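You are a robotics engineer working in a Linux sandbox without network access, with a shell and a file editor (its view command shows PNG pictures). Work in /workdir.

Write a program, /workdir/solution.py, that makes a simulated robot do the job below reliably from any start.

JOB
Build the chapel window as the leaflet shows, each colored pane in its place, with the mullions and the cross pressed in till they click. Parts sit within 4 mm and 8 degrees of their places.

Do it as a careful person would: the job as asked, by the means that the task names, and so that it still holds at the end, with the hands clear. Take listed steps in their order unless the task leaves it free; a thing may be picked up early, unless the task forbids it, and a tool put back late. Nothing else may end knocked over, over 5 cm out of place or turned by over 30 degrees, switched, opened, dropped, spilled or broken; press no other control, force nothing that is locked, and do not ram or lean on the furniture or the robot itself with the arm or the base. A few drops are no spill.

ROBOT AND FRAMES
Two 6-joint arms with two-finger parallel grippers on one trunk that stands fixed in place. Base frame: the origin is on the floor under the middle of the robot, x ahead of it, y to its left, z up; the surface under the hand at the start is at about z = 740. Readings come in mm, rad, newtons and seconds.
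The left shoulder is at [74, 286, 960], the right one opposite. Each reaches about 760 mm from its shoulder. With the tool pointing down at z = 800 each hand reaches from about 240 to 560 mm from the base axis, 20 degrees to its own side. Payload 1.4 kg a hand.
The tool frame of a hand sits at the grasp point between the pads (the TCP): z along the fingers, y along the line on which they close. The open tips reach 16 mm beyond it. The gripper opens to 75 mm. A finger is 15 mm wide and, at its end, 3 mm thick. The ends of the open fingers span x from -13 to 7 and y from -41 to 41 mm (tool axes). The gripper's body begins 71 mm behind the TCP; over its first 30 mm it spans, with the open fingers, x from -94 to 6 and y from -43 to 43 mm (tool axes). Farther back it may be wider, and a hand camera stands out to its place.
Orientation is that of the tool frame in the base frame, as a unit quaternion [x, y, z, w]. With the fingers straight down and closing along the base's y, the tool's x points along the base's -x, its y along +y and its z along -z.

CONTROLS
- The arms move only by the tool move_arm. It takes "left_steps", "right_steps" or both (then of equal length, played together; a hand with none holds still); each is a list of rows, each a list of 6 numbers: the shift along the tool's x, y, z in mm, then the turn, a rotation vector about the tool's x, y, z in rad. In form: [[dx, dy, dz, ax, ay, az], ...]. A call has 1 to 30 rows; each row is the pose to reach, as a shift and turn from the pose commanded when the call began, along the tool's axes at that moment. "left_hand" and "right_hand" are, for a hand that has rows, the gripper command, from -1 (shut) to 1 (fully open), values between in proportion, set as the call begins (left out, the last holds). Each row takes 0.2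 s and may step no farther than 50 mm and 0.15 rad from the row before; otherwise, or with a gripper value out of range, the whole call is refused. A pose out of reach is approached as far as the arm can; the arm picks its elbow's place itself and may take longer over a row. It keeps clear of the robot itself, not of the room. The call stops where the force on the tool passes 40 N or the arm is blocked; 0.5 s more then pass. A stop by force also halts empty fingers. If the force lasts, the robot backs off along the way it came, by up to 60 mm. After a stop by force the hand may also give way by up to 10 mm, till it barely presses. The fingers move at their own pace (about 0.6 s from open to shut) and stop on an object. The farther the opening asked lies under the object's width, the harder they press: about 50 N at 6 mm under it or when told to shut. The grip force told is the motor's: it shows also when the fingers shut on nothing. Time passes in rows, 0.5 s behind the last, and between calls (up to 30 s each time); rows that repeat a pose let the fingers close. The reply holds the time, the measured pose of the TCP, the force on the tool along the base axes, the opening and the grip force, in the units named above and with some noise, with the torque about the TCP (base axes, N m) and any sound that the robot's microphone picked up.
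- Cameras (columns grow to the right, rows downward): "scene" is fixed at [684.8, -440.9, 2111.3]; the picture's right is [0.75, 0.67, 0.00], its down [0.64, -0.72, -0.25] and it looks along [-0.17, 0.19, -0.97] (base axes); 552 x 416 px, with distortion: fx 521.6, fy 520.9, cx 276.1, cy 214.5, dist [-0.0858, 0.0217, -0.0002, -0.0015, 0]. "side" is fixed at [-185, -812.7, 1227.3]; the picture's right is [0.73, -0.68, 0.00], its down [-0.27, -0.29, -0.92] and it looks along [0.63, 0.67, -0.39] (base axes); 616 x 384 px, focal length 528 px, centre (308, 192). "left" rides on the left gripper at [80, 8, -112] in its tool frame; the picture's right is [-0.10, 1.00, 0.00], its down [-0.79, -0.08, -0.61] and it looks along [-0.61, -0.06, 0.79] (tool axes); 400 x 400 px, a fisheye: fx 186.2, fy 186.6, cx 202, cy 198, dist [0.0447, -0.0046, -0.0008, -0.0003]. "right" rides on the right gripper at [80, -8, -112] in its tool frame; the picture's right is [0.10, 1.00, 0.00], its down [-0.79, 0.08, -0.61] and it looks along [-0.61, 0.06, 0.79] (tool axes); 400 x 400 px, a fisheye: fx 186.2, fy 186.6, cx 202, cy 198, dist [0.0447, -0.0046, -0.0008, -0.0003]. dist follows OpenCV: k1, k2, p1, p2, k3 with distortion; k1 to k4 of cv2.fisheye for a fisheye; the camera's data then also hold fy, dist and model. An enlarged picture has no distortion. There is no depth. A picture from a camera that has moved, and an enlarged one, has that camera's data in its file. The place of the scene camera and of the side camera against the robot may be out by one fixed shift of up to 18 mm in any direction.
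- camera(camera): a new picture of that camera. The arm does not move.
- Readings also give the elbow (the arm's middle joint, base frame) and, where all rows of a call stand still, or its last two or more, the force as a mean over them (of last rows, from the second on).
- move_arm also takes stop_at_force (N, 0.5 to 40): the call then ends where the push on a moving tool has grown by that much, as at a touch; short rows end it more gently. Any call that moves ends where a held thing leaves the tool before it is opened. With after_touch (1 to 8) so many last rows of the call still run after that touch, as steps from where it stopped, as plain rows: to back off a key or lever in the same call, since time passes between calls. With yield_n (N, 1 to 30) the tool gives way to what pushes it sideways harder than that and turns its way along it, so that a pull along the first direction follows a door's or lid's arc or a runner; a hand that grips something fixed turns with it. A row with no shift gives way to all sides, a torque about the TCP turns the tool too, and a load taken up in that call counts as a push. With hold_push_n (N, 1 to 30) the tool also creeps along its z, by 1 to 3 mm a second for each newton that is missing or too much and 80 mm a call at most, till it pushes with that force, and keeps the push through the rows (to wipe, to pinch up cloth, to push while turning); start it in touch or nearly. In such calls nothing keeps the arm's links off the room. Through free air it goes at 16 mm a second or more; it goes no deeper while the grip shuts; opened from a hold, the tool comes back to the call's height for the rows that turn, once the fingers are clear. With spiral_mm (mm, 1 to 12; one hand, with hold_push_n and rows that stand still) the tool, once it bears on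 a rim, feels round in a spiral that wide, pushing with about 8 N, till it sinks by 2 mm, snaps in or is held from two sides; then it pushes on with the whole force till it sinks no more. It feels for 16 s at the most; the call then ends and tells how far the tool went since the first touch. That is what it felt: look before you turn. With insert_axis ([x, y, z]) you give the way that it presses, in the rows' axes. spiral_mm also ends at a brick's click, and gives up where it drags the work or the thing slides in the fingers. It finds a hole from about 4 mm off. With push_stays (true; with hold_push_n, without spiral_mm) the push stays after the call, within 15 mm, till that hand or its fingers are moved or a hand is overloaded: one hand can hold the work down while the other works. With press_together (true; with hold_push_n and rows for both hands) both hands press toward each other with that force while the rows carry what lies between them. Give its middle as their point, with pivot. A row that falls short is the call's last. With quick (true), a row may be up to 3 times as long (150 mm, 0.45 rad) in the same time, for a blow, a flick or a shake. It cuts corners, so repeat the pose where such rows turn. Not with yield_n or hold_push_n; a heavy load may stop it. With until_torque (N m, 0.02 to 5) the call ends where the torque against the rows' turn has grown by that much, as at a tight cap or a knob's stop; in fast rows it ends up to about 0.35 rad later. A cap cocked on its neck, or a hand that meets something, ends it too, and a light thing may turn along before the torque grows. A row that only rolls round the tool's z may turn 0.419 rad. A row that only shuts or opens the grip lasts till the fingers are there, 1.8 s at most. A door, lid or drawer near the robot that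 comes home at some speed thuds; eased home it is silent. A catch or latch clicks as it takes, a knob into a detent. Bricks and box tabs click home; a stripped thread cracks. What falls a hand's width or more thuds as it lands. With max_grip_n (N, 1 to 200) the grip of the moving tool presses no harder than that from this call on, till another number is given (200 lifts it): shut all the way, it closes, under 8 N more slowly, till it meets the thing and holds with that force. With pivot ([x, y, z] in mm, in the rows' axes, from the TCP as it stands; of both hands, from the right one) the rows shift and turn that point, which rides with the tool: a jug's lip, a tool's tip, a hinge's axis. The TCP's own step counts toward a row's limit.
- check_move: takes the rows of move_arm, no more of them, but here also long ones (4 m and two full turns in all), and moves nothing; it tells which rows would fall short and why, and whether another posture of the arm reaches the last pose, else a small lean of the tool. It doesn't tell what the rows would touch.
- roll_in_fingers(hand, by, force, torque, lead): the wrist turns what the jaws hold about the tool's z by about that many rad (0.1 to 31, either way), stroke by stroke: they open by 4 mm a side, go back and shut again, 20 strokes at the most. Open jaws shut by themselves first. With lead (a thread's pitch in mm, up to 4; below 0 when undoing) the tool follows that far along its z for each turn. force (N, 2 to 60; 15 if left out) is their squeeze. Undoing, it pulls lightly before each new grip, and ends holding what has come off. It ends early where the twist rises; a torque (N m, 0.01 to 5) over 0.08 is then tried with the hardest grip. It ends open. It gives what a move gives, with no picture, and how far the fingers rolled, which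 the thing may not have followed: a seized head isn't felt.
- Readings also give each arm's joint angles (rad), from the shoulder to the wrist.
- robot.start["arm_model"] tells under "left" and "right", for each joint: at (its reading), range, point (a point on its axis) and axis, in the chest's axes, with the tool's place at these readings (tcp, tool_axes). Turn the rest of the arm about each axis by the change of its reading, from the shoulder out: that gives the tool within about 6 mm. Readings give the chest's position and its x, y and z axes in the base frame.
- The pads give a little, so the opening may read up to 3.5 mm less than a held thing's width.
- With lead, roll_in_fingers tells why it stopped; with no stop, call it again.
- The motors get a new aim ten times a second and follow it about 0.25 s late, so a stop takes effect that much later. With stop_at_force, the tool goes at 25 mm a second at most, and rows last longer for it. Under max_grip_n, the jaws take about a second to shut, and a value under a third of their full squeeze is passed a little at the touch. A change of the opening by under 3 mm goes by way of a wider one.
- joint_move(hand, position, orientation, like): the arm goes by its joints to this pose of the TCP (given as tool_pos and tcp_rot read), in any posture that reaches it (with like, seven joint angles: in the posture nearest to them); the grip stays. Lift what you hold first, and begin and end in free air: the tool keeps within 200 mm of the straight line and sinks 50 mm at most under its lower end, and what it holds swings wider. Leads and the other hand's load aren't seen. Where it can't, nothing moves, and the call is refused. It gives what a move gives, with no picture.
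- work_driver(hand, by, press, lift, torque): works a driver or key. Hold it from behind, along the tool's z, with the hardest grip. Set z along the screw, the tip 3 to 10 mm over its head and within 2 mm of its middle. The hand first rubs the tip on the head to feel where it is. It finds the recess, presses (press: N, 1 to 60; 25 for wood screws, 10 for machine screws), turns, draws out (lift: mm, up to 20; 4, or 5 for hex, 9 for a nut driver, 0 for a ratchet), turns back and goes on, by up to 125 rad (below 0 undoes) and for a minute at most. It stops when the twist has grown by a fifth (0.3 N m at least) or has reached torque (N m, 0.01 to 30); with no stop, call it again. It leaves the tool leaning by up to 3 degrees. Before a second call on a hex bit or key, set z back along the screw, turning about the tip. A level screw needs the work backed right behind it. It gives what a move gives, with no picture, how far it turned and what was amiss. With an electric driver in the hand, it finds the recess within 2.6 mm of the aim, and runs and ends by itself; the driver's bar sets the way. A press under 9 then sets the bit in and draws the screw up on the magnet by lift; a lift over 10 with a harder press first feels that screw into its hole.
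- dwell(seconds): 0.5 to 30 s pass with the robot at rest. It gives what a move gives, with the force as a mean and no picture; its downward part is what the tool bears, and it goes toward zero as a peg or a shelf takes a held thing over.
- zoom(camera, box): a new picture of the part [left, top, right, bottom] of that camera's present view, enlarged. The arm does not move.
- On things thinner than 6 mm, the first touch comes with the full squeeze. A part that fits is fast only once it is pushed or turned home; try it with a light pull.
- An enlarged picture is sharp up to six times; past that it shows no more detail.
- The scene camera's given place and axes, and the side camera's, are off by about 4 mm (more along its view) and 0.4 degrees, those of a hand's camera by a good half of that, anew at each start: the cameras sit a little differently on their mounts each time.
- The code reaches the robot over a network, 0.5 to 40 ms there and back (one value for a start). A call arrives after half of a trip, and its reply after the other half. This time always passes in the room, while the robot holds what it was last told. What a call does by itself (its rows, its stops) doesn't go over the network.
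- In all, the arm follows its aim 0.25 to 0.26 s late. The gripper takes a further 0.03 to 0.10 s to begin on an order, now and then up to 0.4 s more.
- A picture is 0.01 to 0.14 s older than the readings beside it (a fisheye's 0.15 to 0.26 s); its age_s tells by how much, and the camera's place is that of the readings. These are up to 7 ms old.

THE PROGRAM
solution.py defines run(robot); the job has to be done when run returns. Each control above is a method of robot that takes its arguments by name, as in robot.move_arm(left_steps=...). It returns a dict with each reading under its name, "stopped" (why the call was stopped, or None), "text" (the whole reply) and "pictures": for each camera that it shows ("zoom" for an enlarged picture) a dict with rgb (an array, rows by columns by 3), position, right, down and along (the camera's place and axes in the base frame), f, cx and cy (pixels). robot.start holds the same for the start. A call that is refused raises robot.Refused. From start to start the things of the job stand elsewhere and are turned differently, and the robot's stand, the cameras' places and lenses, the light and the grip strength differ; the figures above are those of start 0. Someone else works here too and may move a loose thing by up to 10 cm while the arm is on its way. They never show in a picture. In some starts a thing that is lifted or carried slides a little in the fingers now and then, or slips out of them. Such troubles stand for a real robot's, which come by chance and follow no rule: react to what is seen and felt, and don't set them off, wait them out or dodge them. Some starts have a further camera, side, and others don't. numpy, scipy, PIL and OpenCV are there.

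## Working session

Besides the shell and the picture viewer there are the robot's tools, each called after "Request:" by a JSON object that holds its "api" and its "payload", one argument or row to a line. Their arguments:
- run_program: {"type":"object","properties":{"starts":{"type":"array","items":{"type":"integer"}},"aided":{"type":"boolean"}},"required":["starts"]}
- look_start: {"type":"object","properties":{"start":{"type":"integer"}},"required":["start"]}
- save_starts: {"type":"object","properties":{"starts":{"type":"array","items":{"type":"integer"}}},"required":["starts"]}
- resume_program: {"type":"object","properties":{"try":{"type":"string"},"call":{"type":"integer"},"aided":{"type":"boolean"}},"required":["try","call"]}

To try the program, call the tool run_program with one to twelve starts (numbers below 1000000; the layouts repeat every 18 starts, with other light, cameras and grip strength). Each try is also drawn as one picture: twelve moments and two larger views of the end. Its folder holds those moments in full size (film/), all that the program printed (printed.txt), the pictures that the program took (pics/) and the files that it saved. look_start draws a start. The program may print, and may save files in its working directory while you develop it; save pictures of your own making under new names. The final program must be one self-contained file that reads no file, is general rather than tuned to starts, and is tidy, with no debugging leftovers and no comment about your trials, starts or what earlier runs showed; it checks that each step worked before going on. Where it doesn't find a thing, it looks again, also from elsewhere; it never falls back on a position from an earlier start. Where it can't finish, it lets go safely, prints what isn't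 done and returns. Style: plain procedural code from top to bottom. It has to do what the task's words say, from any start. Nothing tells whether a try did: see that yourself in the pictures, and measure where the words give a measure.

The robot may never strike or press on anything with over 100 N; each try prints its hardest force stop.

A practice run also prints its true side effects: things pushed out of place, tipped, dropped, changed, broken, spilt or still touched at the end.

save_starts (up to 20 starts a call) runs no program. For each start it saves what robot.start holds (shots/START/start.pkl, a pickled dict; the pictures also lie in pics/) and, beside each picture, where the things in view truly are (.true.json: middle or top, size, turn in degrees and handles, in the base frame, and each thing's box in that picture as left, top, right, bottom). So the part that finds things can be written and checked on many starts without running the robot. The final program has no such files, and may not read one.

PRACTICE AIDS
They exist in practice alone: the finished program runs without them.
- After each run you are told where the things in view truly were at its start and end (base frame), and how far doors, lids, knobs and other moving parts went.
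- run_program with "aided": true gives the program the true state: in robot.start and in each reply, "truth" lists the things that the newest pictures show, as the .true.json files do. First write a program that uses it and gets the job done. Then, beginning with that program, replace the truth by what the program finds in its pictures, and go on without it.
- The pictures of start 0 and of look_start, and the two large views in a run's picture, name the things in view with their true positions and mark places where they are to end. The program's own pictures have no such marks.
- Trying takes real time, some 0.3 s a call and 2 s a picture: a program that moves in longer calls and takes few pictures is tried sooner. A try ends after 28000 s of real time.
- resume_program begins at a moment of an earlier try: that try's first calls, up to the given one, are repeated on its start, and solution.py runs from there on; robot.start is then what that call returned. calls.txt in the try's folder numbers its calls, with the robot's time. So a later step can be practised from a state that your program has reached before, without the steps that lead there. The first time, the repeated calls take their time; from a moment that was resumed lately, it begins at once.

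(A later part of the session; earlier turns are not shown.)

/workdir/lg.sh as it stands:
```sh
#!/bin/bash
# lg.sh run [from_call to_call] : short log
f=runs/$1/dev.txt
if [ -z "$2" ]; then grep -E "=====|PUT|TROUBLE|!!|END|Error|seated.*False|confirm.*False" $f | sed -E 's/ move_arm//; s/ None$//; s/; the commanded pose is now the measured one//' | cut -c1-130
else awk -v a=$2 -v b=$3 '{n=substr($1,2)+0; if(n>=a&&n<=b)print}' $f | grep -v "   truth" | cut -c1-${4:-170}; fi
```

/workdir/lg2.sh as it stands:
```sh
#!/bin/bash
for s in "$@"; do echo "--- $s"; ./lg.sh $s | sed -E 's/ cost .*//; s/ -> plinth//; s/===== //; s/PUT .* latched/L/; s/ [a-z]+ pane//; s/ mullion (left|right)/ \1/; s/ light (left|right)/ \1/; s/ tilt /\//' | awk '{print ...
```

Request:
{"api": "run_program", "payload": {
  "starts": [55,69,54,53,59,56,65,52],
  "aided": true
}}

```text
start 55: the program ran to its end; ended at 2655 s after 1178 calls; force stops 0; side effects: none; picture: runs/033_start55/film.png
truly, at the start (base frame, mm): window plinth middle [486.0, -16.0, 752.0], turned 54.0 degrees; flameless tea light middle [381.0, 280.0, 758.0], turned 28.0 degrees; flameless tea light middle [393.0, 401.0, 758.0], turned -97.0 degrees; green pane middle [428.0, -399.0, 766.0], turned -96.0 degrees; red pane middle [374.0, -242.0, 766.0], turned -96.0 degrees; green pane middle [505.0, -332.0, 766.0], turned -96.0 degrees; blue pane middle [358.0, -392.0, 766.0], turned -96.0 degrees; yellow pane middle [513.0, -257.0, 766.0], turned -96.0 degrees; blue pane middle [443.0, -250.0, 766.0], turned -96.0 degrees; purple pane middle [497.0, -406.0, 766.0], turned -96.0 degrees; white pane middle [435.0, -324.0, 766.0], turned -96.0 degrees; purple pane middle [366.0, -317.0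, 766.0], turned -96.0 degrees; window gable middle [309.0, -8.0, 775.0], turned 83.0 degrees; grooved mullion middle [539.0, 341.0, 820.0], turned -67.0 degrees; grooved mullion middle [562.0, 290.0, 820.0], turned -67.0 degrees; grooved mullion middle [584.0, 238.0, 820.0], turned -67.0 degrees
truly, at the end (base frame, mm): window plinth middle [487.0, -15.0, 752.0], turned 54.0 degrees; flameless tea light middle [492.0, 44.0, 776.0], turned -38.0 degrees; flameless tea light middle [433.0, -37.0, 776.0], turned -164.0 degrees; green pane middle [472.0, -83.0, 784.0], turned -126.0 degrees; red pane middle [509.0, -32.0, 784.0], turned -126.0 degrees; green pane middle [547.0, 20.0, 784.0], turned -126.0 degrees; blue pane middle [472.0, -83.0, 824.0], turned -126.0 degrees; yellow pane middle [509.0, -32.0, 824.0], turned -126.0 degrees; blue pane middle [547.0, 20.0, 824.0], turned 54.0 degrees; purple pane middle [472.0, -83.0, 864.0], turned -126.0 degrees; white pane middle [509.0, -31.0, 864.0], turned -126.0 degrees; purple pane middle [547.0, 20.0, 864.0], turned -126.0 degrees; window gable middle [510.0, -32.0, 921.0], turned 54.0 degrees; grooved mullion middle [528.0, -6.0, 823.0], turned -126.0 degrees; grooved mullion middle [491.0, -57.0, 823.0], turned -126.0 degrees; grooved mullion middle [453.0, -109.0, 823.0], turned -126.0 degrees

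start 69: the program ran to its end; ended at 2534 s after 1174 calls; force stops 0; side effects: none; picture: runs/033_start69/film.png
truly, at the start (base frame, mm): window plinth middle [468.0, 40.0, 752.0], turned 1.0 degrees; flameless tea light middle [386.0, 164.0, 758.0], turned -77.0 degrees; flameless tea light middle [451.0, 304.0, 758.0], turned -77.0 degrees; green pane middle [377.0, -414.0, 766.0], turned -89.0 degrees; red pane middle [305.0, -265.0, 766.0], turned -89.0 degrees; green pane middle [446.0, -338.0, 766.0], turned -89.0 degrees; blue pane middle [307.0, -415.0, 766.0], turned -89.0 degrees; yellow pane middle [445.0, -263.0, 766.0], turned -89.0 degrees; blue pane middle [375.0, -264.0, 766.0], turned -89.0 degrees; purple pane middle [447.0, -413.0, 766.0], turned -89.0 degrees; white pane middle [376.0, -339.0, 766.0], turned -89.0 degrees; purple pane middle [306.0, -340.0, 766.0], turned -89.0 degrees; window gable middle [278.0, -88.0, 775.0], turned 82.0 degrees; grooved mullion middle [591.0, 331.0, 820.0], turned -108.0 degrees; grooved mullion middle [574.0, 278.0, 820.0], turned -108.0 degrees; grooved mullion middle [556.0, 225.0, 820.0], turned -108.0 degrees
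truly, at the end (base frame, mm): window plinth middle [463.0, 38.0, 752.0], turned 0.0 degrees; flameless tea light middle [512.0, 69.0, 776.0], turned -117.0 degrees; flameless tea light middle [414.0, 68.0, 776.0], turned 103.0 degrees; green pane middle [400.0, 10.0, 784.0], turned 0.0 degrees; red pane middle [463.0, 10.0, 784.0], turned -179.0 degrees; green pane middle [527.0, 10.0, 784.0], turned 0.0 degrees; blue pane middle [527.0, 10.0, 824.0], turned 0.0 degrees; yellow pane middle [463.0, 10.0, 824.0], turned 1.0 degrees; blue pane middle [400.0, 10.0, 824.0], turned 0.0 degrees; purple pane middle [399.0, 10.0, 864.0], turned 0.0 degrees; white pane middle [463.0, 10.0, 864.0], turned 1.0 degrees; purple pane middle [527.0, 10.0, 864.0], turned 0.0 degrees; window gable middle [464.0, 9.0, 921.0], turned -180.0 degrees; grooved mullion middle [559.0, 10.0, 823.0], turned -180.0 degrees; grooved mullion middle [495.0, 10.0, 823.0], turned -180.0 degrees; grooved mullion middle [431.0, 10.0, 823.0], turned 180.0 degrees

start 54: the program ran to its end; ended at 1615 s after 795 calls; force stops 0; side effects: none; picture: runs/033_start54/film.png
truly, at the start (base frame, mm): window plinth middle [483.0, -50.0, 752.0], turned -91.0 degrees; flameless tea light middle [377.0, -8.0, 758.0], turned 123.0 degrees; flameless tea light middle [332.0, 138.0, 758.0], turned -82.0 degrees; green pane middle [354.0, -466.0, 766.0], turned -89.0 degrees; red pane middle [280.0, -317.0, 766.0], turned -89.0 degrees; green pane middle [422.0, -389.0, 766.0], turned -89.0 degrees; blue pane middle [284.0, -467.0, 766.0], turned -89.0 degrees; yellow pane middle [420.0, -314.0, 766.0], turned -89.0 degrees; blue pane middle [350.0, -316.0, 766.0], turned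 -89.0 degrees; purple pane middle [424.0, -464.0, 766.0], turned -89.0 degrees; white pane middle [352.0, -391.0, 766.0], turned -89.0 degrees; purple pane middle [282.0, -392.0, 766.0], turned -89.0 degrees; window gable middle [287.0, -115.0, 775.0], turned 79.0 degrees; grooved mullion middle [592.0, 304.0, 820.0], turned -107.0 degrees; grooved mullion middle [575.0, 250.0, 820.0], turned -107.0 degrees; grooved mullion middle [558.0, 197.0, 820.0], turned -107.0 degrees
truly, at the end (base frame, mm): window plinth middle [483.0, -49.0, 752.0], turned -91.0 degrees; flameless tea light middle [511.0, -100.0, 776.0], turned 90.0 degrees; flameless tea light middle [514.0, 1.0, 776.0], turned -96.0 degrees; green pane middle [454.0, -112.0, 784.0], turned -91.0 degrees; red pane middle [455.0, -48.0, 784.0], turned 89.0 degrees; green pane middle [456.0, 15.0, 784.0], turned -91.0 degrees; blue pane middle [456.0, 16.0, 824.0], turned -90.0 degrees; yellow pane middle [455.0, -48.0, 824.0], turned -91.0 degrees; blue pane middle [454.0, -112.0, 824.0], turned -91.0 degrees; purple pane middle [456.0, 15.0, 864.0], turned -90.0 degrees; white pane middle [455.0, -48.0, 864.0], turned -91.0 degrees; purple pane middle [454.0, -112.0, 864.0], turned 89.0 degrees; window gable middle [456.0, -49.0, 921.0], turned 89.0 degrees; grooved mullion middle [453.0, -145.0, 823.0], turned -91.0 degrees; grooved mullion middle [454.0, -81.0, 823.0], turned -91.0 degrees; grooved mullion middle [456.0, -17.0, 823.0], turned -92.0 degrees

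start 53: the program ran to its end; ended at 2037 s after 966 calls; force stops 0; side effects: none; picture: runs/033_start53/film.png
truly, at the start (base frame, mm): window plinth middle [473.0, -41.0, 752.0], turned -86.0 degrees; flameless tea light middle [278.0, 327.0, 758.0], turned -13.0 degrees; flameless tea light middle [470.0, 210.0, 758.0], turned 51.0 degrees; green pane middle [424.0, -404.0, 766.0], turned -71.0 degrees; red pane middle [308.0, -286.0, 766.0], turned -71.0 degrees; green pane middle [465.0, -310.0, 766.0], turned -71.0 degrees; blue pane middle [358.0, -427.0, 766.0], turned -71.0 degrees; yellow pane middle [440.0, -239.0, 766.0], turned -71.0 degrees; blue pane middle [374.0, -263.0, 766.0], turned -71.0 degrees; purple pane middle [490.0, -381.0, 766.0], turned -71.0 degrees; white pane middle [399.0, -333.0, 766.0], turned -71.0 degrees; purple pane middle [333.0, -357.0, 766.0], turned -71.0 degrees; window gable middle [290.0, 26.0, 775.0], turned -112.0 degrees; grooved mullion middle [602.0, 377.0, 820.0], turned -107.0 degrees; grooved mullion middle [586.0, 324.0, 820.0], turned -107.0 degrees; grooved mullion middle [569.0, 270.0, 820.0], turned -107.0 degrees
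truly, at the end (base frame, mm): window plinth middle [472.0, -39.0, 752.0], turned -86.0 degrees; flameless tea light middle [499.0, 13.0, 776.0], turned -100.0 degrees; flameless tea light middle [505.0, -86.0, 776.0], turned 108.0 degrees; green pane middle [439.0, 22.0, 784.0], turned -85.0 degrees; red pane middle [444.0, -41.0, 784.0], turned 95.0 degrees; green pane middle [449.0, -105.0, 784.0], turned -86.0 degrees; blue pane middle [449.0, -105.0, 824.0], turned -85.0 degrees; yellow pane middle [445.0, -41.0, 824.0], turned -86.0 degrees; blue pane middle [440.0, 22.0, 824.0], turned -85.0 degrees; purple pane middle [440.0, 22.0, 864.0], turned -85.0 degrees; white pane middle [445.0, -41.0, 864.0], turned -86.0 degrees; purple pane middle [449.0, -104.0, 864.0], turned -85.0 degrees; window gable middle [445.0, -42.0, 921.0], turned -86.0 degrees; grooved mullion middle [452.0, -137.0, 823.0], turned -86.0 degrees; grooved mullion middle [447.0, -73.0, 823.0], turned -86.0 degrees; grooved mullion middle [442.0, -9.0, 823.0], turned -86.0 degrees

start 59: the program ran to its end; ended at 1711 s after 725 calls; force stops 0; side effects: none; picture: runs/033_start59/film.png
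truly, at the start (base frame, mm): window plinth middle [445.0, 31.0, 752.0], turned 135.0 degrees; flameless tea light middle [397.0, 207.0, 758.0], turned 154.0 degrees; flameless tea light middle [272.0, 246.0, 758.0], turned -106.0 degrees; green pane middle [490.0, -343.0, 766.0], turned -89.0 degrees; red pane middle [418.0, -194.0, 766.0], turned -89.0 degrees; green pane middle [559.0, -267.0, 766.0], turned -89.0 degrees; blue pane middle [420.0, -344.0, 766.0], turned -89.0 degrees; yellow pane middle [558.0, -192.0, 766.0], turned -89.0 degrees; blue pane middle [488.0, -193.0, 766.0], turned -89.0 degrees; purple pane middle [560.0, -342.0, 766.0], turned -89.0 degrees; white pane middle [489.0, -268.0, 766.0], turned -89.0 degrees; purple pane middle [419.0, -269.0, 766.0], turned -89.0 degrees; window gable middle [252.0, -160.0, 775.0], turned -94.0 degrees; grooved mullion middle [474.0, 427.0, 820.0], turned -72.0 degrees; grooved mullion middle [492.0, 374.0, 820.0], turned -72.0 degrees; grooved mullion middle [509.0, 321.0, 820.0], turned -72.0 degrees
truly, at the end (base frame, mm): window plinth middle [445.0, 32.0, 752.0], turned 135.0 degrees; flameless tea light middle [459.0, -25.0, 776.0], turned 70.0 degrees; flameless tea light middle [388.0, 45.0, 776.0], turned 28.0 degrees; green pane middle [511.0, 6.0, 784.0], turned -45.0 degrees; red pane middle [465.0, 51.0, 784.0], turned -45.0 degrees; green pane middle [420.0, 96.0, 784.0], turned -45.0 degrees; blue pane middle [420.0, 97.0, 824.0], turned -45.0 degrees; yellow pane middle [465.0, 52.0, 824.0], turned -45.0 degrees; blue pane middle [510.0, 7.0, 824.0], turned -45.0 degrees; purple pane middle [510.0, 6.0, 864.0], turned -45.0 degrees; white pane middle [465.0, 51.0, 864.0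], turned -45.0 degrees; purple pane middle [419.0, 97.0, 864.0], turned -45.0 degrees; window gable middle [465.0, 51.0, 921.0], turned -45.0 degrees; grooved mullion middle [397.0, 120.0, 823.0], turned -45.0 degrees; grooved mullion middle [533.0, -17.0, 823.0], turned -45.0 degrees; grooved mullion middle [487.0, 29.0, 823.0], turned -45.0 degrees
Given up: no hand can take a cross to its place
Not in place: cross

start 56: the program ran to its end; ended at 1446 s after 708 calls; force stops 0; side effects: none; picture: runs/033_start56/film.png
truly, at the start (base frame, mm): window plinth middle [467.0, 19.0, 752.0], turned -95.0 degrees; flameless tea light middle [444.0, 393.0, 758.0], turned 16.0 degrees; flameless tea light middle [326.0, 401.0, 758.0], turned -99.0 degrees; green pane middle [465.0, -346.0, 766.0], turned -87.0 degrees; red pane middle [386.0, -201.0, 766.0], turned -87.0 degrees; green pane middle [530.0, -267.0, 766.0], turned -87.0 degrees; blue pane middle [395.0, -350.0, 766.0], turned -87.0 degrees; yellow pane middle [526.0, -192.0, 766.0], turned -87.0 degrees; blue pane middle [456.0, -196.0, 766.0], turned -87.0 degrees; purple pane middle [535.0, -342.0, 766.0], turned -87.0 degrees; white pane middle [460.0, -271.0, 766.0], turned -87.0 degrees; purple pane middle [390.0, -275.0, 766.0], turned -87.0 degrees; window gable middle [614.0, -1.0, 775.0], turned 80.0 degrees; grooved mullion middle [591.0, 352.0, 820.0], turned -82.0 degrees; grooved mullion middle [599.0, 297.0, 820.0], turned -82.0 degrees; grooved mullion middle [607.0, 241.0, 820.0], turned -82.0 degrees
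truly, at the end (base frame, mm): window plinth middle [467.0, 18.0, 752.0], turned -95.0 degrees; flameless tea light middle [500.0, 65.0, 776.0], turned -59.0 degrees; flameless tea light middle [492.0, -35.0, 776.0], turned -99.0 degrees; green pane middle [444.0, 84.0, 784.0], turned -95.0 degrees; red pane middle [439.0, 21.0, 784.0], turned -95.0 degrees; green pane middle [434.0, -43.0, 784.0], turned -95.0 degrees; blue pane middle [433.0, -43.0, 824.0], turned -95.0 degrees; yellow pane middle [439.0, 21.0, 824.0], turned -95.0 degrees; blue pane middle [443.0, 84.0, 824.0], turned -95.0 degrees; purple pane middle [434.0, -43.0, 864.0], turned -95.0 degrees; white pane middle [438.0, 21.0, 864.0], turned -94.0 degrees; purple pane middle [444.0, 85.0, 864.0], turned -95.0 degrees; window gable middle [439.0, 22.0, 921.0], turned 85.0 degrees; grooved mullion middle [447.0, 116.0, 823.0], turned -95.0 degrees; grooved mullion middle [441.0, 53.0, 823.0], turned -95.0 degrees; grooved mullion middle [436.0, -11.0, 823.0], turned -94.0 degrees

start 65: the program ran to its end; ended at 1815 s after 850 calls; force stops 0; side effects: none; picture: runs/033_start65/film.png
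truly, at the start (base frame, mm): window plinth middle [403.0, -83.0, 752.0], turned 95.0 degrees; flameless tea light middle [333.0, 219.0, 758.0], turned -120.0 degrees; flameless tea light middle [504.0, 356.0, 758.0], turned -174.0 degrees; green pane middle [463.0, -478.0, 766.0], turned -66.0 degrees; red pane middle [337.0, -371.0, 766.0], turned -66.0 degrees; green pane middle [496.0, -381.0, 766.0], turned -66.0 degrees; blue pane middle [399.0, -507.0, 766.0], turned -66.0 degrees; yellow pane middle [465.0, -313.0, 766.0], turned -66.0 degrees; blue pane middle [401.0, -342.0, 766.0], turned -66.0 degrees; purple pane middle [527.0, -449.0, 766.0], turned -66.0 degrees; white pane middle [432.0, -410.0, 766.0], turned -66.0 degrees; purple pane middle [368.0, -439.0, 766.0], turned -66.0 degrees; window gable middle [272.0, -69.0, 775.0], turned 101.0 degrees; grooved mullion middle [531.0, 201.0, 820.0], turned -69.0 degrees; grooved mullion middle [551.0, 149.0, 820.0], turned -69.0 degrees; grooved mullion middle [571.0, 97.0, 820.0], turned -69.0 degrees
truly, at the end (base frame, mm): window plinth middle [404.0, -83.0, 752.0], turned 95.0 degrees; flameless tea light middle [378.0, -135.0, 776.0], turned -84.0 degrees; flameless tea light middle [369.0, -36.0, 776.0], turned 63.0 degrees; green pane middle [426.0, -17.0, 784.0], turned -85.0 degrees; red pane middle [432.0, -80.0, 784.0], turned -85.0 degrees; green pane middle [438.0, -144.0, 784.0], turned -85.0 degrees; blue pane middle [427.0, -16.0, 824.0], turned -85.0 degrees; yellow pane middle [432.0, -80.0, 824.0], turned -85.0 degrees; blue pane middle [437.0, -143.0, 824.0], turned -85.0 degrees; purple pane middle [437.0, -143.0, 864.0], turned -85.0 degrees; white pane middle [432.0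, -80.0, 864.0], turned -85.0 degrees; purple pane middle [427.0, -17.0, 864.0], turned -85.0 degrees; window gable middle [432.0, -81.0, 921.0], turned 95.0 degrees; grooved mullion middle [429.0, -48.0, 823.0], turned -85.0 degrees; grooved mullion middle [435.0, -112.0, 823.0], turned -85.0 degrees; grooved mullion middle [424.0, 15.0, 823.0], turned -85.0 degrees

start 52: the program ran to its end; ended at 1339 s after 661 calls; force stops 0; side effects: none; picture: runs/033_start52/film.png
truly, at the start (base frame, mm): window plinth middle [491.0, 28.0, 752.0], turned -88.0 degrees; flameless tea light middle [372.0, 170.0, 758.0], turned -169.0 degrees; flameless tea light middle [344.0, 357.0, 758.0], turned -39.0 degrees; green pane middle [438.0, -362.0, 766.0], turned -96.0 degrees; red pane middle [384.0, -206.0, 766.0], turned -96.0 degrees; green pane middle [516.0, -295.0, 766.0], turned -96.0 degrees; blue pane middle [369.0, -355.0, 766.0], turned -96.0 degrees; yellow pane middle [523.0, -220.0, 766.0], turned -96.0 degrees; blue pane middle [453.0, -213.0, 766.0], turned -96.0 degrees; purple pane middle [508.0, -369.0, 766.0], turned -96.0 degrees; white pane middle [446.0, -288.0, 766.0], turned -96.0 degrees; purple pane middle [376.0, -281.0, 766.0], turned -96.0 degrees; window gable middle [338.0, 2.0, 775.0], turned -61.0 degrees; grooved mullion middle [540.0, 404.0, 820.0], turned -93.0 degrees; grooved mullion middle [537.0, 348.0, 820.0], turned -93.0 degrees; grooved mullion middle [534.0, 292.0, 820.0], turned -93.0 degrees
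truly, at the end (base frame, mm): window plinth middle [493.0, 28.0, 752.0], turned -88.0 degrees; flameless tea light middle [520.0, 79.0, 776.0], turned 104.0 degrees; flameless tea light middle [524.0, -21.0, 776.0], turned -167.0 degrees; green pane middle [462.0, 91.0, 784.0], turned -88.0 degrees; red pane middle [465.0, 27.0, 784.0], turned -88.0 degrees; green pane middle [467.0, -36.0, 784.0], turned -88.0 degrees; blue pane middle [467.0, -36.0, 824.0], turned -88.0 degrees; yellow pane middle [465.0, 27.0, 824.0], turned -88.0 degrees; blue pane middle [462.0, 91.0, 824.0], turned -88.0 degrees; purple pane middle [467.0, -38.0, 864.0], turned -88.0 degrees; white pane middle [465.0, 27.0, 864.0], turned -88.0 degrees; purple pane middle [463.0, 91.0, 864.0], turned -88.0 degrees; window gable middle [465.0, 27.0, 921.0], turned -88.0 degrees; grooved mullion middle [469.0, -69.0, 823.0], turned -88.0 degrees; grooved mullion middle [466.0, -5.0, 823.0], turned -88.0 degrees; grooved mullion middle [464.0, 59.0, 823.0], turned -88.0 degrees
```

```bash
cd /workdir && ls | head -80 && ./lg2.sh 033_start59 | cut -c1-220 | tail -40
```

```text
__pycache__
a.txt
a1.py
b.txt
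build.py
c0.py
dev.py
dev.txt
drop.py
e1.py
e10.py
e2.py
e3.py
e5.py
e6.py
e7.py
e8.py
e9.py
ed.py
hooks.py
k0.py
kin.py
lay.py
lg.sh
lg2.sh
lib.py
m1.py
mont.py
off.py
pics
plot.py
reach.py
rect.py
runs
seg.py
shots
solution.py
src
src_old10
src_old6
src_old7
src_old8
src_old9
st.py
stands.pkl
start0
summ.py
t1.py
t10.py
t11.py
t12.py
t13.py
t14.py
t15.py
t16.py
t17.py
t18.py
t19.py
t2.py
t20.py
t21.py
t22.py
t23.py
t24.py
t25.py
t26.py
t27.py
t28.py
t29.py
t3.py
t30.py
t31.py
t32.py
t33.py
t34.py
t35.py
t36.py
t37.py
t38.py
--- 033_start59
[38] light 1 left 38/24 ; [70] L 0
[70] light 2 left 38/24 ; [100] L 0
[100] mullion 3 left 18/40 ; [128] !! snap ; [130] !! left hand out of reach, approached as far as the arm can row 1 (row 1: the arm can't take that pose from this pos ; [134] L 1
[134] mullion 2 left 18/24 ; [155] !! snap ; [159] L 2
[159] mullion 1 left 16/24 ; [189] !! snap ; [193] L 3
[193] mullion 4 left 16/24 ; [217] !! snap ; [221] L 4
[221] pane 4 right 56/40 ; [248] !! thud ; [251] L 4
[251] pane 9 left 5/40 ; [293] L 4
[293] pane 2 right 56/32 ; [321] L 4
[321] pane 6 right 56/40 ; [354] !! pop ; [358] L 3
[368] mullion 3 right 16/40 ; [379] !! snap ; [385] pane 3 right 56/40 ; [420] L 4
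[420] pane 7 right 56/40 ; [448] L 4
[448] pane 1 right 56/40 ; [473] L 4
[473] pane 5 right 56/40 ; [496] L 4
[496] pane 8 right 56/40 ; [524] L 4
[524] gable gable left 30/32 ; [557] L 4
[557] cross cross -> gable left 10/40 ; [559] TROUBLE the cross stands the other way | missing None [(None, 23.9), (None, 65.4)]
[563] cross cross -> gable left 10/32 ; [593] !! thud ; [606] seated cross False ; [606] TROUBLE cross does not sit in its place | missing cross [(None, 19.2), (None, 65.4)]
[626] TROUBLE no hand can take a cross to its place | missing cross [(None, 19.2), (None, 65.4)]
[638] TROUBLE no hand can take a cross to its place | missing cross [(None, 19.2), (None, 65.4)]
[650] TROUBLE no hand can take a cross to its place | missing cross [(None, 19.2), (None, 65.4)]
[662] TROUBLE no hand can take a cross to its place | missing cross [(None, 19.2), (None, 65.4)]
[674] TROUBLE no hand can take a cross to its place | missing cross [(None, 19.2), (None, 65.4)]
[686] TROUBLE no hand can take a cross to its place | missing cross [(None, 19.2), (None, 65.4)]
[698] TROUBLE no hand can take a cross to its place | missing cross [(None, 19.2), (None, 65.4)]
[710] TROUBLE no hand can take a cross to its place | missing cross [(None, 19.2), (None, 65.4)]
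[725] END latched 4 filled 16 t 1711.4
```

```bash
cd /workdir && cat lg2.sh && cat build.py && wc -l src/*
```

```text
#!/bin/bash
for s in "$@"; do echo "--- $s"; ./lg.sh $s | sed -E 's/ cost .*//; s/ -> plinth//; s/===== //; s/PUT .* latched/L/; s/ [a-z]+ pane//; s/ mullion (left|right)/ \1/; s/ light (left|right)/ \1/; s/ tilt /\//' | awk '{printf "%s%s", $0, (/ L -?[0-9]|TROUBLE|END/?"\n":" ; ")}' | sed -E 's/\[([0-9]+) [0-9]+s\] +/[\1] /g' | cut -c1-330; done
import glob,sys
def text(): return ''.join(open(f).read() for f in sorted(glob.glob('/workdir/src/p*.py')))
if __name__=='__main__':
    open('/workdir/lib.py','w').write(text())
    if len(sys.argv)>1:
        open('/workdir/solution.py','w').write(text()+''.join('\n\n'+open(f).read() for f in sys.argv[1:] if f!='final'))
  136 src/p1_arm.py
  150 src/p2_shapes.py
  406 src/p3_vision.py
  179 src/p4_move.py
  240 src/p5_plan.py
  349 src/p6_look.py
  402 src/p7_job.py
 1862 total
```

```bash
cd /workdir && cat src/p1_arm.py src/p2_shapes.py
```

```text
"""Build the chapel window: tea lights, mullions, three rows of panes, gable, cross.

Every part is found in the pictures by fitting a model of its edges. The camera on the hand then
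guides the hand to the part and the part to its place. Lengths are in mm, angles in rad, and
poses are 4 x 4 matrices in the base frame.
"""
import itertools
from types import SimpleNamespace

import cv2
import numpy as np
from scipy.optimize import linear_sum_assignment
from scipy.spatial import ConvexHull
from scipy.spatial.transform import Rotation

X, Y, Z = 0, 1, 2
DEG = np.pi / 180
TABLE = 740.0


# ---------------------------------------------------------------- poses

def shift(x=0.0, y=0.0, z=0.0):
    x, y, z = np.broadcast_arrays(x, y, z)
    pose = np.tile(np.eye(4), x.shape + (1, 1))
    pose[..., :3, 3] = np.stack([x, y, z], -1)
    return pose


def turn(axis, angle):
    i, j = (axis + 1) % 3, (axis + 2) % 3
    pose = np.tile(np.eye(4), np.shape(angle) + (1, 1))
    pose[..., i, i] = pose[..., j, j] = np.cos(angle)
    pose[..., j, i] = np.sin(angle)
    pose[..., i, j] = -np.sin(angle)
    return pose


def inverse(pose):
    return np.linalg.inv(pose)


def apply(pose, points):
    return np.asarray(points, float) @ pose[..., :3, :3].swapaxes(-1, -2) + pose[..., None, :3, 3]


def from_step(step):
    """The pose for a shift and a rotation vector."""
    pose = shift(*step[:3])
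    pose[:3, :3] = Rotation.from_rotvec(step[3:]).as_matrix()
    return pose


def step_between(first, second):
    """Shift and rotation vector from one pose to another, along the axes of the first."""
    pose = inverse(first) @ second
    return np.concatenate([pose[..., :3, 3], Rotation.from_matrix(pose[..., :3, :3]).as_rotvec()], -1)


def length(vectors):
    return np.linalg.norm(vectors, axis=-1)


def unit(vectors):
    return vectors / (length(vectors)[..., None] + 1e-12)


def heading(pose):
    return np.arctan2(pose[1, 0], pose[0, 0])


def on_table(x, y, yaw):
    return shift(x, y, TABLE) @ turn(Z, yaw)


# ---------------------------------------------------------------- the arms' geometry

SIDE = {"left": 1.0, "right": -1.0}
OTHER = {"left": "right", "right": "left"}
LOWEST = np.array([-2.583, -1.536, 0.035, -1.536, 0.035, -2.059])
HIGHEST = np.array([3.019, 2.059, 3.054, 1.536, 3.107, 2.059])
DOWN = turn(Y, np.pi)
WRIST = np.array([-44.0, 0.0, -166.3])


def links(hand, joints):
    """The frames of the six joints and of the tool."""
    s, q = SIDE[hand], np.moveaxis(joints, -1, 0)
    steps = [shift(60, 300 * s, 960) @ turn(Z, -s * q[0]),
             shift(x=20) @ turn(Y, q[1]),
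             shift(z=264) @ turn(Y, q[2] - np.pi / 2),
             shift(245, 0, 60) @ turn(Y, q[3] - np.pi / 2),
             shift(z=-74) @ turn(X, s * (q[4] - np.pi / 2)),
             turn(Z, s * q[5]),
             DOWN @ shift(*-WRIST)]
    return list(itertools.accumulate(steps, np.matmul))


def tool_at(hand, joints):
    return links(hand, joints)[-1]


def jacobian(hand, joints, point):
    """How a point that rides on the tool shifts and turns with each joint."""
    s, frames = SIDE[hand], links(hand, joints)
    axes = np.array([f[:3, k] for f, k in zip(frames, (Z, Y, Y, Y, X, Z))])
    axes *= np.array([-s, 1, 1, 1, s, s])[:, None]
    origins = np.array([f[:3, 3] for f in frames[:6]])
    return np.vstack([np.cross(axes, point - origins).T, axes.T])


def joints_for(hand, pose):
    """The joint angles for a tool pose, NaN where it is out of reach."""
    s = SIDE[hand]
    wrist = apply(pose, [WRIST])[..., 0, :] - [60, 300 * s, 960]
    swing = np.arctan2(wrist[..., 1], wrist[..., 0])
    local = turn(Z, -swing) @ pose
    pitch = np.arctan2(-local[..., 2, 2], local[..., 0, 2])
    out = length(wrist[..., :2]) - 20 - 74 * np.cos(pitch)
    up = wrist[..., 2] + 74 * np.sin(pitch)
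    forearm = np.hypot(245, 60)
    cosine = (out ** 2 + up ** 2 - 264 ** 2 - forearm ** 2) / (2 * 264 * forearm)
    bend = np.arccos(np.where(abs(cosine) <= 1, cosine, np.nan))
    shoulder = np.arctan2(out, up) - np.arctan2(forearm * np.sin(bend), 264 + forearm * cosine)
    elbow = bend + np.arctan2(60, 245)
    rest = turn(Y, np.pi / 2 - pitch) @ local @ DOWN
    return np.stack([-s * swing, shoulder, elbow, pitch - shoulder - elbow + np.pi / 2,
                     np.pi / 2 + s * np.arctan2(-rest[..., 1, 2], rest[..., 2, 2]),
                     s * np.arctan2(-rest[..., 0, 1], rest[..., 0, 0])], -1)


def leeway(joints):
    """The least angle left to a joint's end, a stretched elbow or a folded wrist."""
    room = np.minimum(joints - LOWEST, HIGHEST - joints).min(-1)
    room = np.minimum(room, 0.5 * (joints[..., 2] - 0.5))
    return np.nan_to_num(np.minimum(room, 1.25 - abs(joints[..., 4] - np.pi / 2)), nan=-1.0)


# ---------------------------------------------------------------- shapes

OUTLINE, RIM, LIP = 0, 1, 2


def solid(points, paint, faint=False):
    """A convex solid with its planes and edges. A faint one hides things but is not looked for."""
    points = np.array(points, float)
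    planes = ConvexHull(points).equations
    planes = planes[~np.triu(length(planes[:, None] - planes) < 1e-3, 1).any(0)]
    lies_on = abs(points @ planes[:, :3].T + planes[:, 3]) < 0.01
    edges = []
    for a, b in itertools.combinations(range(len(planes)), 2):
        ends = points[lies_on[:, a] & lies_on[:, b]]
        if len(ends) > 1 and not faint:
            order = np.argsort(ends @ np.cross(planes[a, :3], planes[b, :3]))
            edges.append((ends[order[0]], ends[order[-1]], planes[a, :3], planes[b, :3], OUTLINE, paint))
    return {"points": points, "planes": planes, "edges": edges, "paint": paint}


def rectangle(wide, deep, z, x=0.0, y=0.0):
    return np.array([[x + a * wide / 2, y + b * deep / 2, z] for a, b in ((1, 1), (-1, 1), (-1, -1), (1, -1))])


def circle(radius, z, x=0.0, y=0.0, corners=24):
    angles = np.arange(corners) * 2 * np.pi / corners
    return np.stack([x + radius * np.cos(angles), y + radius * np.sin(angles), 0 * angles + z], -1)


def block(wide, deep, bottom, top, paint, x=0.0, y=0.0, faint=False):
    return solid([*rectangle(wide, deep, bottom, x, y), *rectangle(wide, deep, top, x, y)], paint, faint)


def slab(wide, deep, height, paint, chamfer=1.0):
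    """A block with its upper and lower edges broken."""
    rings = [(chamfer, 0), (0, chamfer), (0, height - chamfer), (chamfer, height)]
    return solid([p for inset, z in rings for p in rectangle(wide - 2 * inset, deep - 2 * inset, z)], paint)


def hole(outer, inner, paint):
    """The edges of a hole: its lip on the surface, and its rim below the chamfer."""
    up, edges = np.array([0, 0, 1.0]), []
    for a, b, c, d in zip(outer, np.roll(outer, -1, 0), inner, np.roll(inner, -1, 0)):
        chamfer, wall = unit(np.cross(b - a, c - a)), unit(np.cross(up, b - a))
        edges += [(a, b, up, chamfer, LIP, paint), (c, d, chamfer, wall, RIM, paint)]
    return edges


def shape(solids, holes=(), spacing=1.5):
    """Solids and holes, with points spread along all of their edges."""
    rows = []
    for a, b, first, second, kind, paint in [e for s in solids for e in s["edges"]] + sum(holes, []):
        count = max(1, int(length(b - a) / spacing))
        for part in (np.arange(count) + 0.5) / count:
            rows.append((a + (b - a) * part, unit(b - a), first, second, kind, paint,
                         min(part, 1 - part) * length(b - a) if length(b - a) > 6 else 3.0))
    keys = ("at", "along", "first", "second", "kind", "paint", "from_end")
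    return {"solids": solids, "points": np.vstack([s["points"] for s in solids]),
            "edges": {key: np.array([row[k] for row in rows]) for k, key in enumerate(keys)}}


PLINTH_TOP = 24.0
SOCKETS = [(x, -28.0) for x in (-96, -32, 32, 96)]
RECESSES = [(-50.0, 30.0), (50.0, 30.0)]
RACK_SOCKETS = [(x, 0.0) for x in (-84, -28, 28, 84)]
PANE_SLOTS = [(x, y) for y in (-70, 0, 70) for x in (-75, 0, 75)]
PANE_ROWS = [("green", "red", "green"), ("blue", "yellow", "blue"), ("purple", "white", "purple")]
PANE_PAINTS = ("green", "red", "blue", "yellow", "purple", "white")
RACK_FLOOR = 6.0
MULLION_LENGTH = 149.0
PANE_HEIGHT = 40.0
GABLE_TOP = 70.0
RECESS_DEPTH, SOCKET_DEPTH, GABLE_DEPTH, BOSS_DEPTH = 6.0, 16.0, 11.0, 12.0


def socket(wide, deep, z, x, y, paint, chamfer=1.1):
    return hole(rectangle(wide + 2 * chamfer, deep + 2 * chamfer, z, x, y),
                rectangle(wide, deep, z - chamfer, x, y), paint)


def mullion_shape():
    solids = []
    for side in (1, -1):
        rings = [(13.0, 3.1, 7.5, 0.0), (16.0, 3.1, 9.0, 1.5), (16.0, 3.1, 9.0, 143.0), (13.0, 4.9, 7.5, 149.0)]
        solids.append(solid([p for wide, inner, outer, z in rings
                             for p in rectangle(wide, outer - inner, z, y=side * (inner + outer) / 2)], "brown"))
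    return shape(solids + [block(6, 12, 1, 145, "brown", faint=True)])


def pane_shape(paint):
    rings = [(52, 0), (56, 2), (56, PANE_HEIGHT - 2), (52, PANE_HEIGHT)]
    return shape([solid([p for wide, z in rings for p in rectangle(wide, 5, z)], paint)])


def gable_solids():
    arch = [(110, 0), (110, 17), (90, 30.3), (55, 44.2), (14, 54.1)]
    boss = [*rectangle(28, 26.2, 50), *rectangle(28, 26.2, GABLE_TOP - 1.2), *rectangle(25.6, 23.8, GABLE_TOP)]
    return [solid([(a * x, b * 15, z) for x, z in arch for a in (1, -1) for b in (1, -1)], "brown"), solid(boss, "brown")]


def cross_solids(foot):
    post = [*rectangle(7, 7, foot), *rectangle(10, 10, foot + 1.5), *rectangle(10, 10, foot + 66)]
    return [solid(post, "gold"), block(38, 10.2, foot + 40.3, foot + 50.2, "gold")]


def finger_shape(side):
    """A finger whose pad lies in the plane y = 0."""
    rings = [[(x, side * y, z) for x in (6, inner) for y in (0, thick)]
             for z, inner, thick in ((15.6, -7.4, 1.9), (-12, -27, 6.6), (-50, -53, 22.3), (-71, -70, 24))]
    return shape([solid(rings[k] + rings[k + 1], "black", faint=k == 2) for k in range(3)])


SHAPES = {
    "plinth": shape([slab(250, 125, PLINTH_TOP, "wood")],
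                    [socket(16.7, 18.7, PLINTH_TOP, x, y, "wood") for x, y in SOCKETS]
                    + [hole(circle(21.5, PLINTH_TOP, x, y), circle(20.45, PLINTH_TOP - 1.2, x, y), "wood")
                       for x, y in RECESSES]),
    "mullion rack": shape([slab(220, 60, 26, "wood")], [socket(19.2, 21.2, 26, x, y, "wood") for x, y in RACK_SOCKETS]),
    "pane rack": shape([slab(235, 190, 22, "wood")]),
    "holder": shape([slab(56, 56, 16, "wood")]),
    "light": shape([solid([*circle(18.5, 0), *circle(19, 0.5), *circle(19, 16), *circle(18, 17)], "white"),
                    solid([*circle(5.5, 17, corners=8), (0, 0, 36)], "flame", faint=True)]),
    "mullion": mullion_shape(),
    "gable": shape(gable_solids(), [socket(11, 11, GABLE_TOP, 0, 0, "brown", 1.4)]),
    "cross": shape(cross_solids(0), spacing=1.0),
    "crown": shape(gable_solids() + cross_solids(GABLE_TOP - BOSS_DEPTH)),
    "stand": shape([block(421, 192, 0, 3, "white"),
                    solid([*rectangle(421, 3, 0, y=-94.5), *rectangle(421, 3, 270, y=54)], "white"),
                    solid([*rectangle(260, 180, 0), *rectangle(260, 2, 225, y=32)], "white", faint=True)], spacing=5),
    "shelf": shape([block(245, 860, 780, 850, "black", x=45, faint=True),
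                    block(70, 70, 850, 1700, "black", x=-45, faint=True),
                    block(140, 140, 0, 780, "black", faint=True),
                    *(block(110, 110, 850, 1000, "black", x=60, y=y, faint=True) for y in (-300, 300))]),
    "finger+": finger_shape(1),
    "finger-": finger_shape(-1),
    "palm": shape([block(100, 110, -170, -68, "black", x=-44, faint=True)]),
    **{paint + " pane": pane_shape(paint) for paint in (*PANE_PAINTS, "tinted")},
}
WEIGHTS = {"gable": 1.5, "crown": 1.6, "mullion": 0.2, "light": 0.15}

# The ways in which each kind of part comes to rest, upright first, and the turns that leave it as it was.
RESTS = {kind: np.array([np.eye(4), *(turn(axis, angle * DEG) for axis, angle in tilts)])
         for kind, tilts in {"light": [(Y, 90), (Y, 133)], "mullion": [(X, 90), (Y, 90)], "pane": [(X, 90)],
                             "cross": [(X, 90), (Y, 69), (Y, 132)], "gable": [(X, 90)], "crown": [(X, 90)]}.items()}
HALF_TURNS = turn(Z, np.array([0, np.pi]))
SYMMETRIES = {"light": turn(Z, np.arange(0, 360, 20) * DEG), "mullion": HALF_TURNS, "gable": HALF_TURNS,
              "cross": HALF_TURNS, "crown": HALF_TURNS,
              "pane": np.concatenate([HALF_TURNS, HALF_TURNS @ shift(z=PANE_HEIGHT) @ turn(X, np.pi)])}
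```

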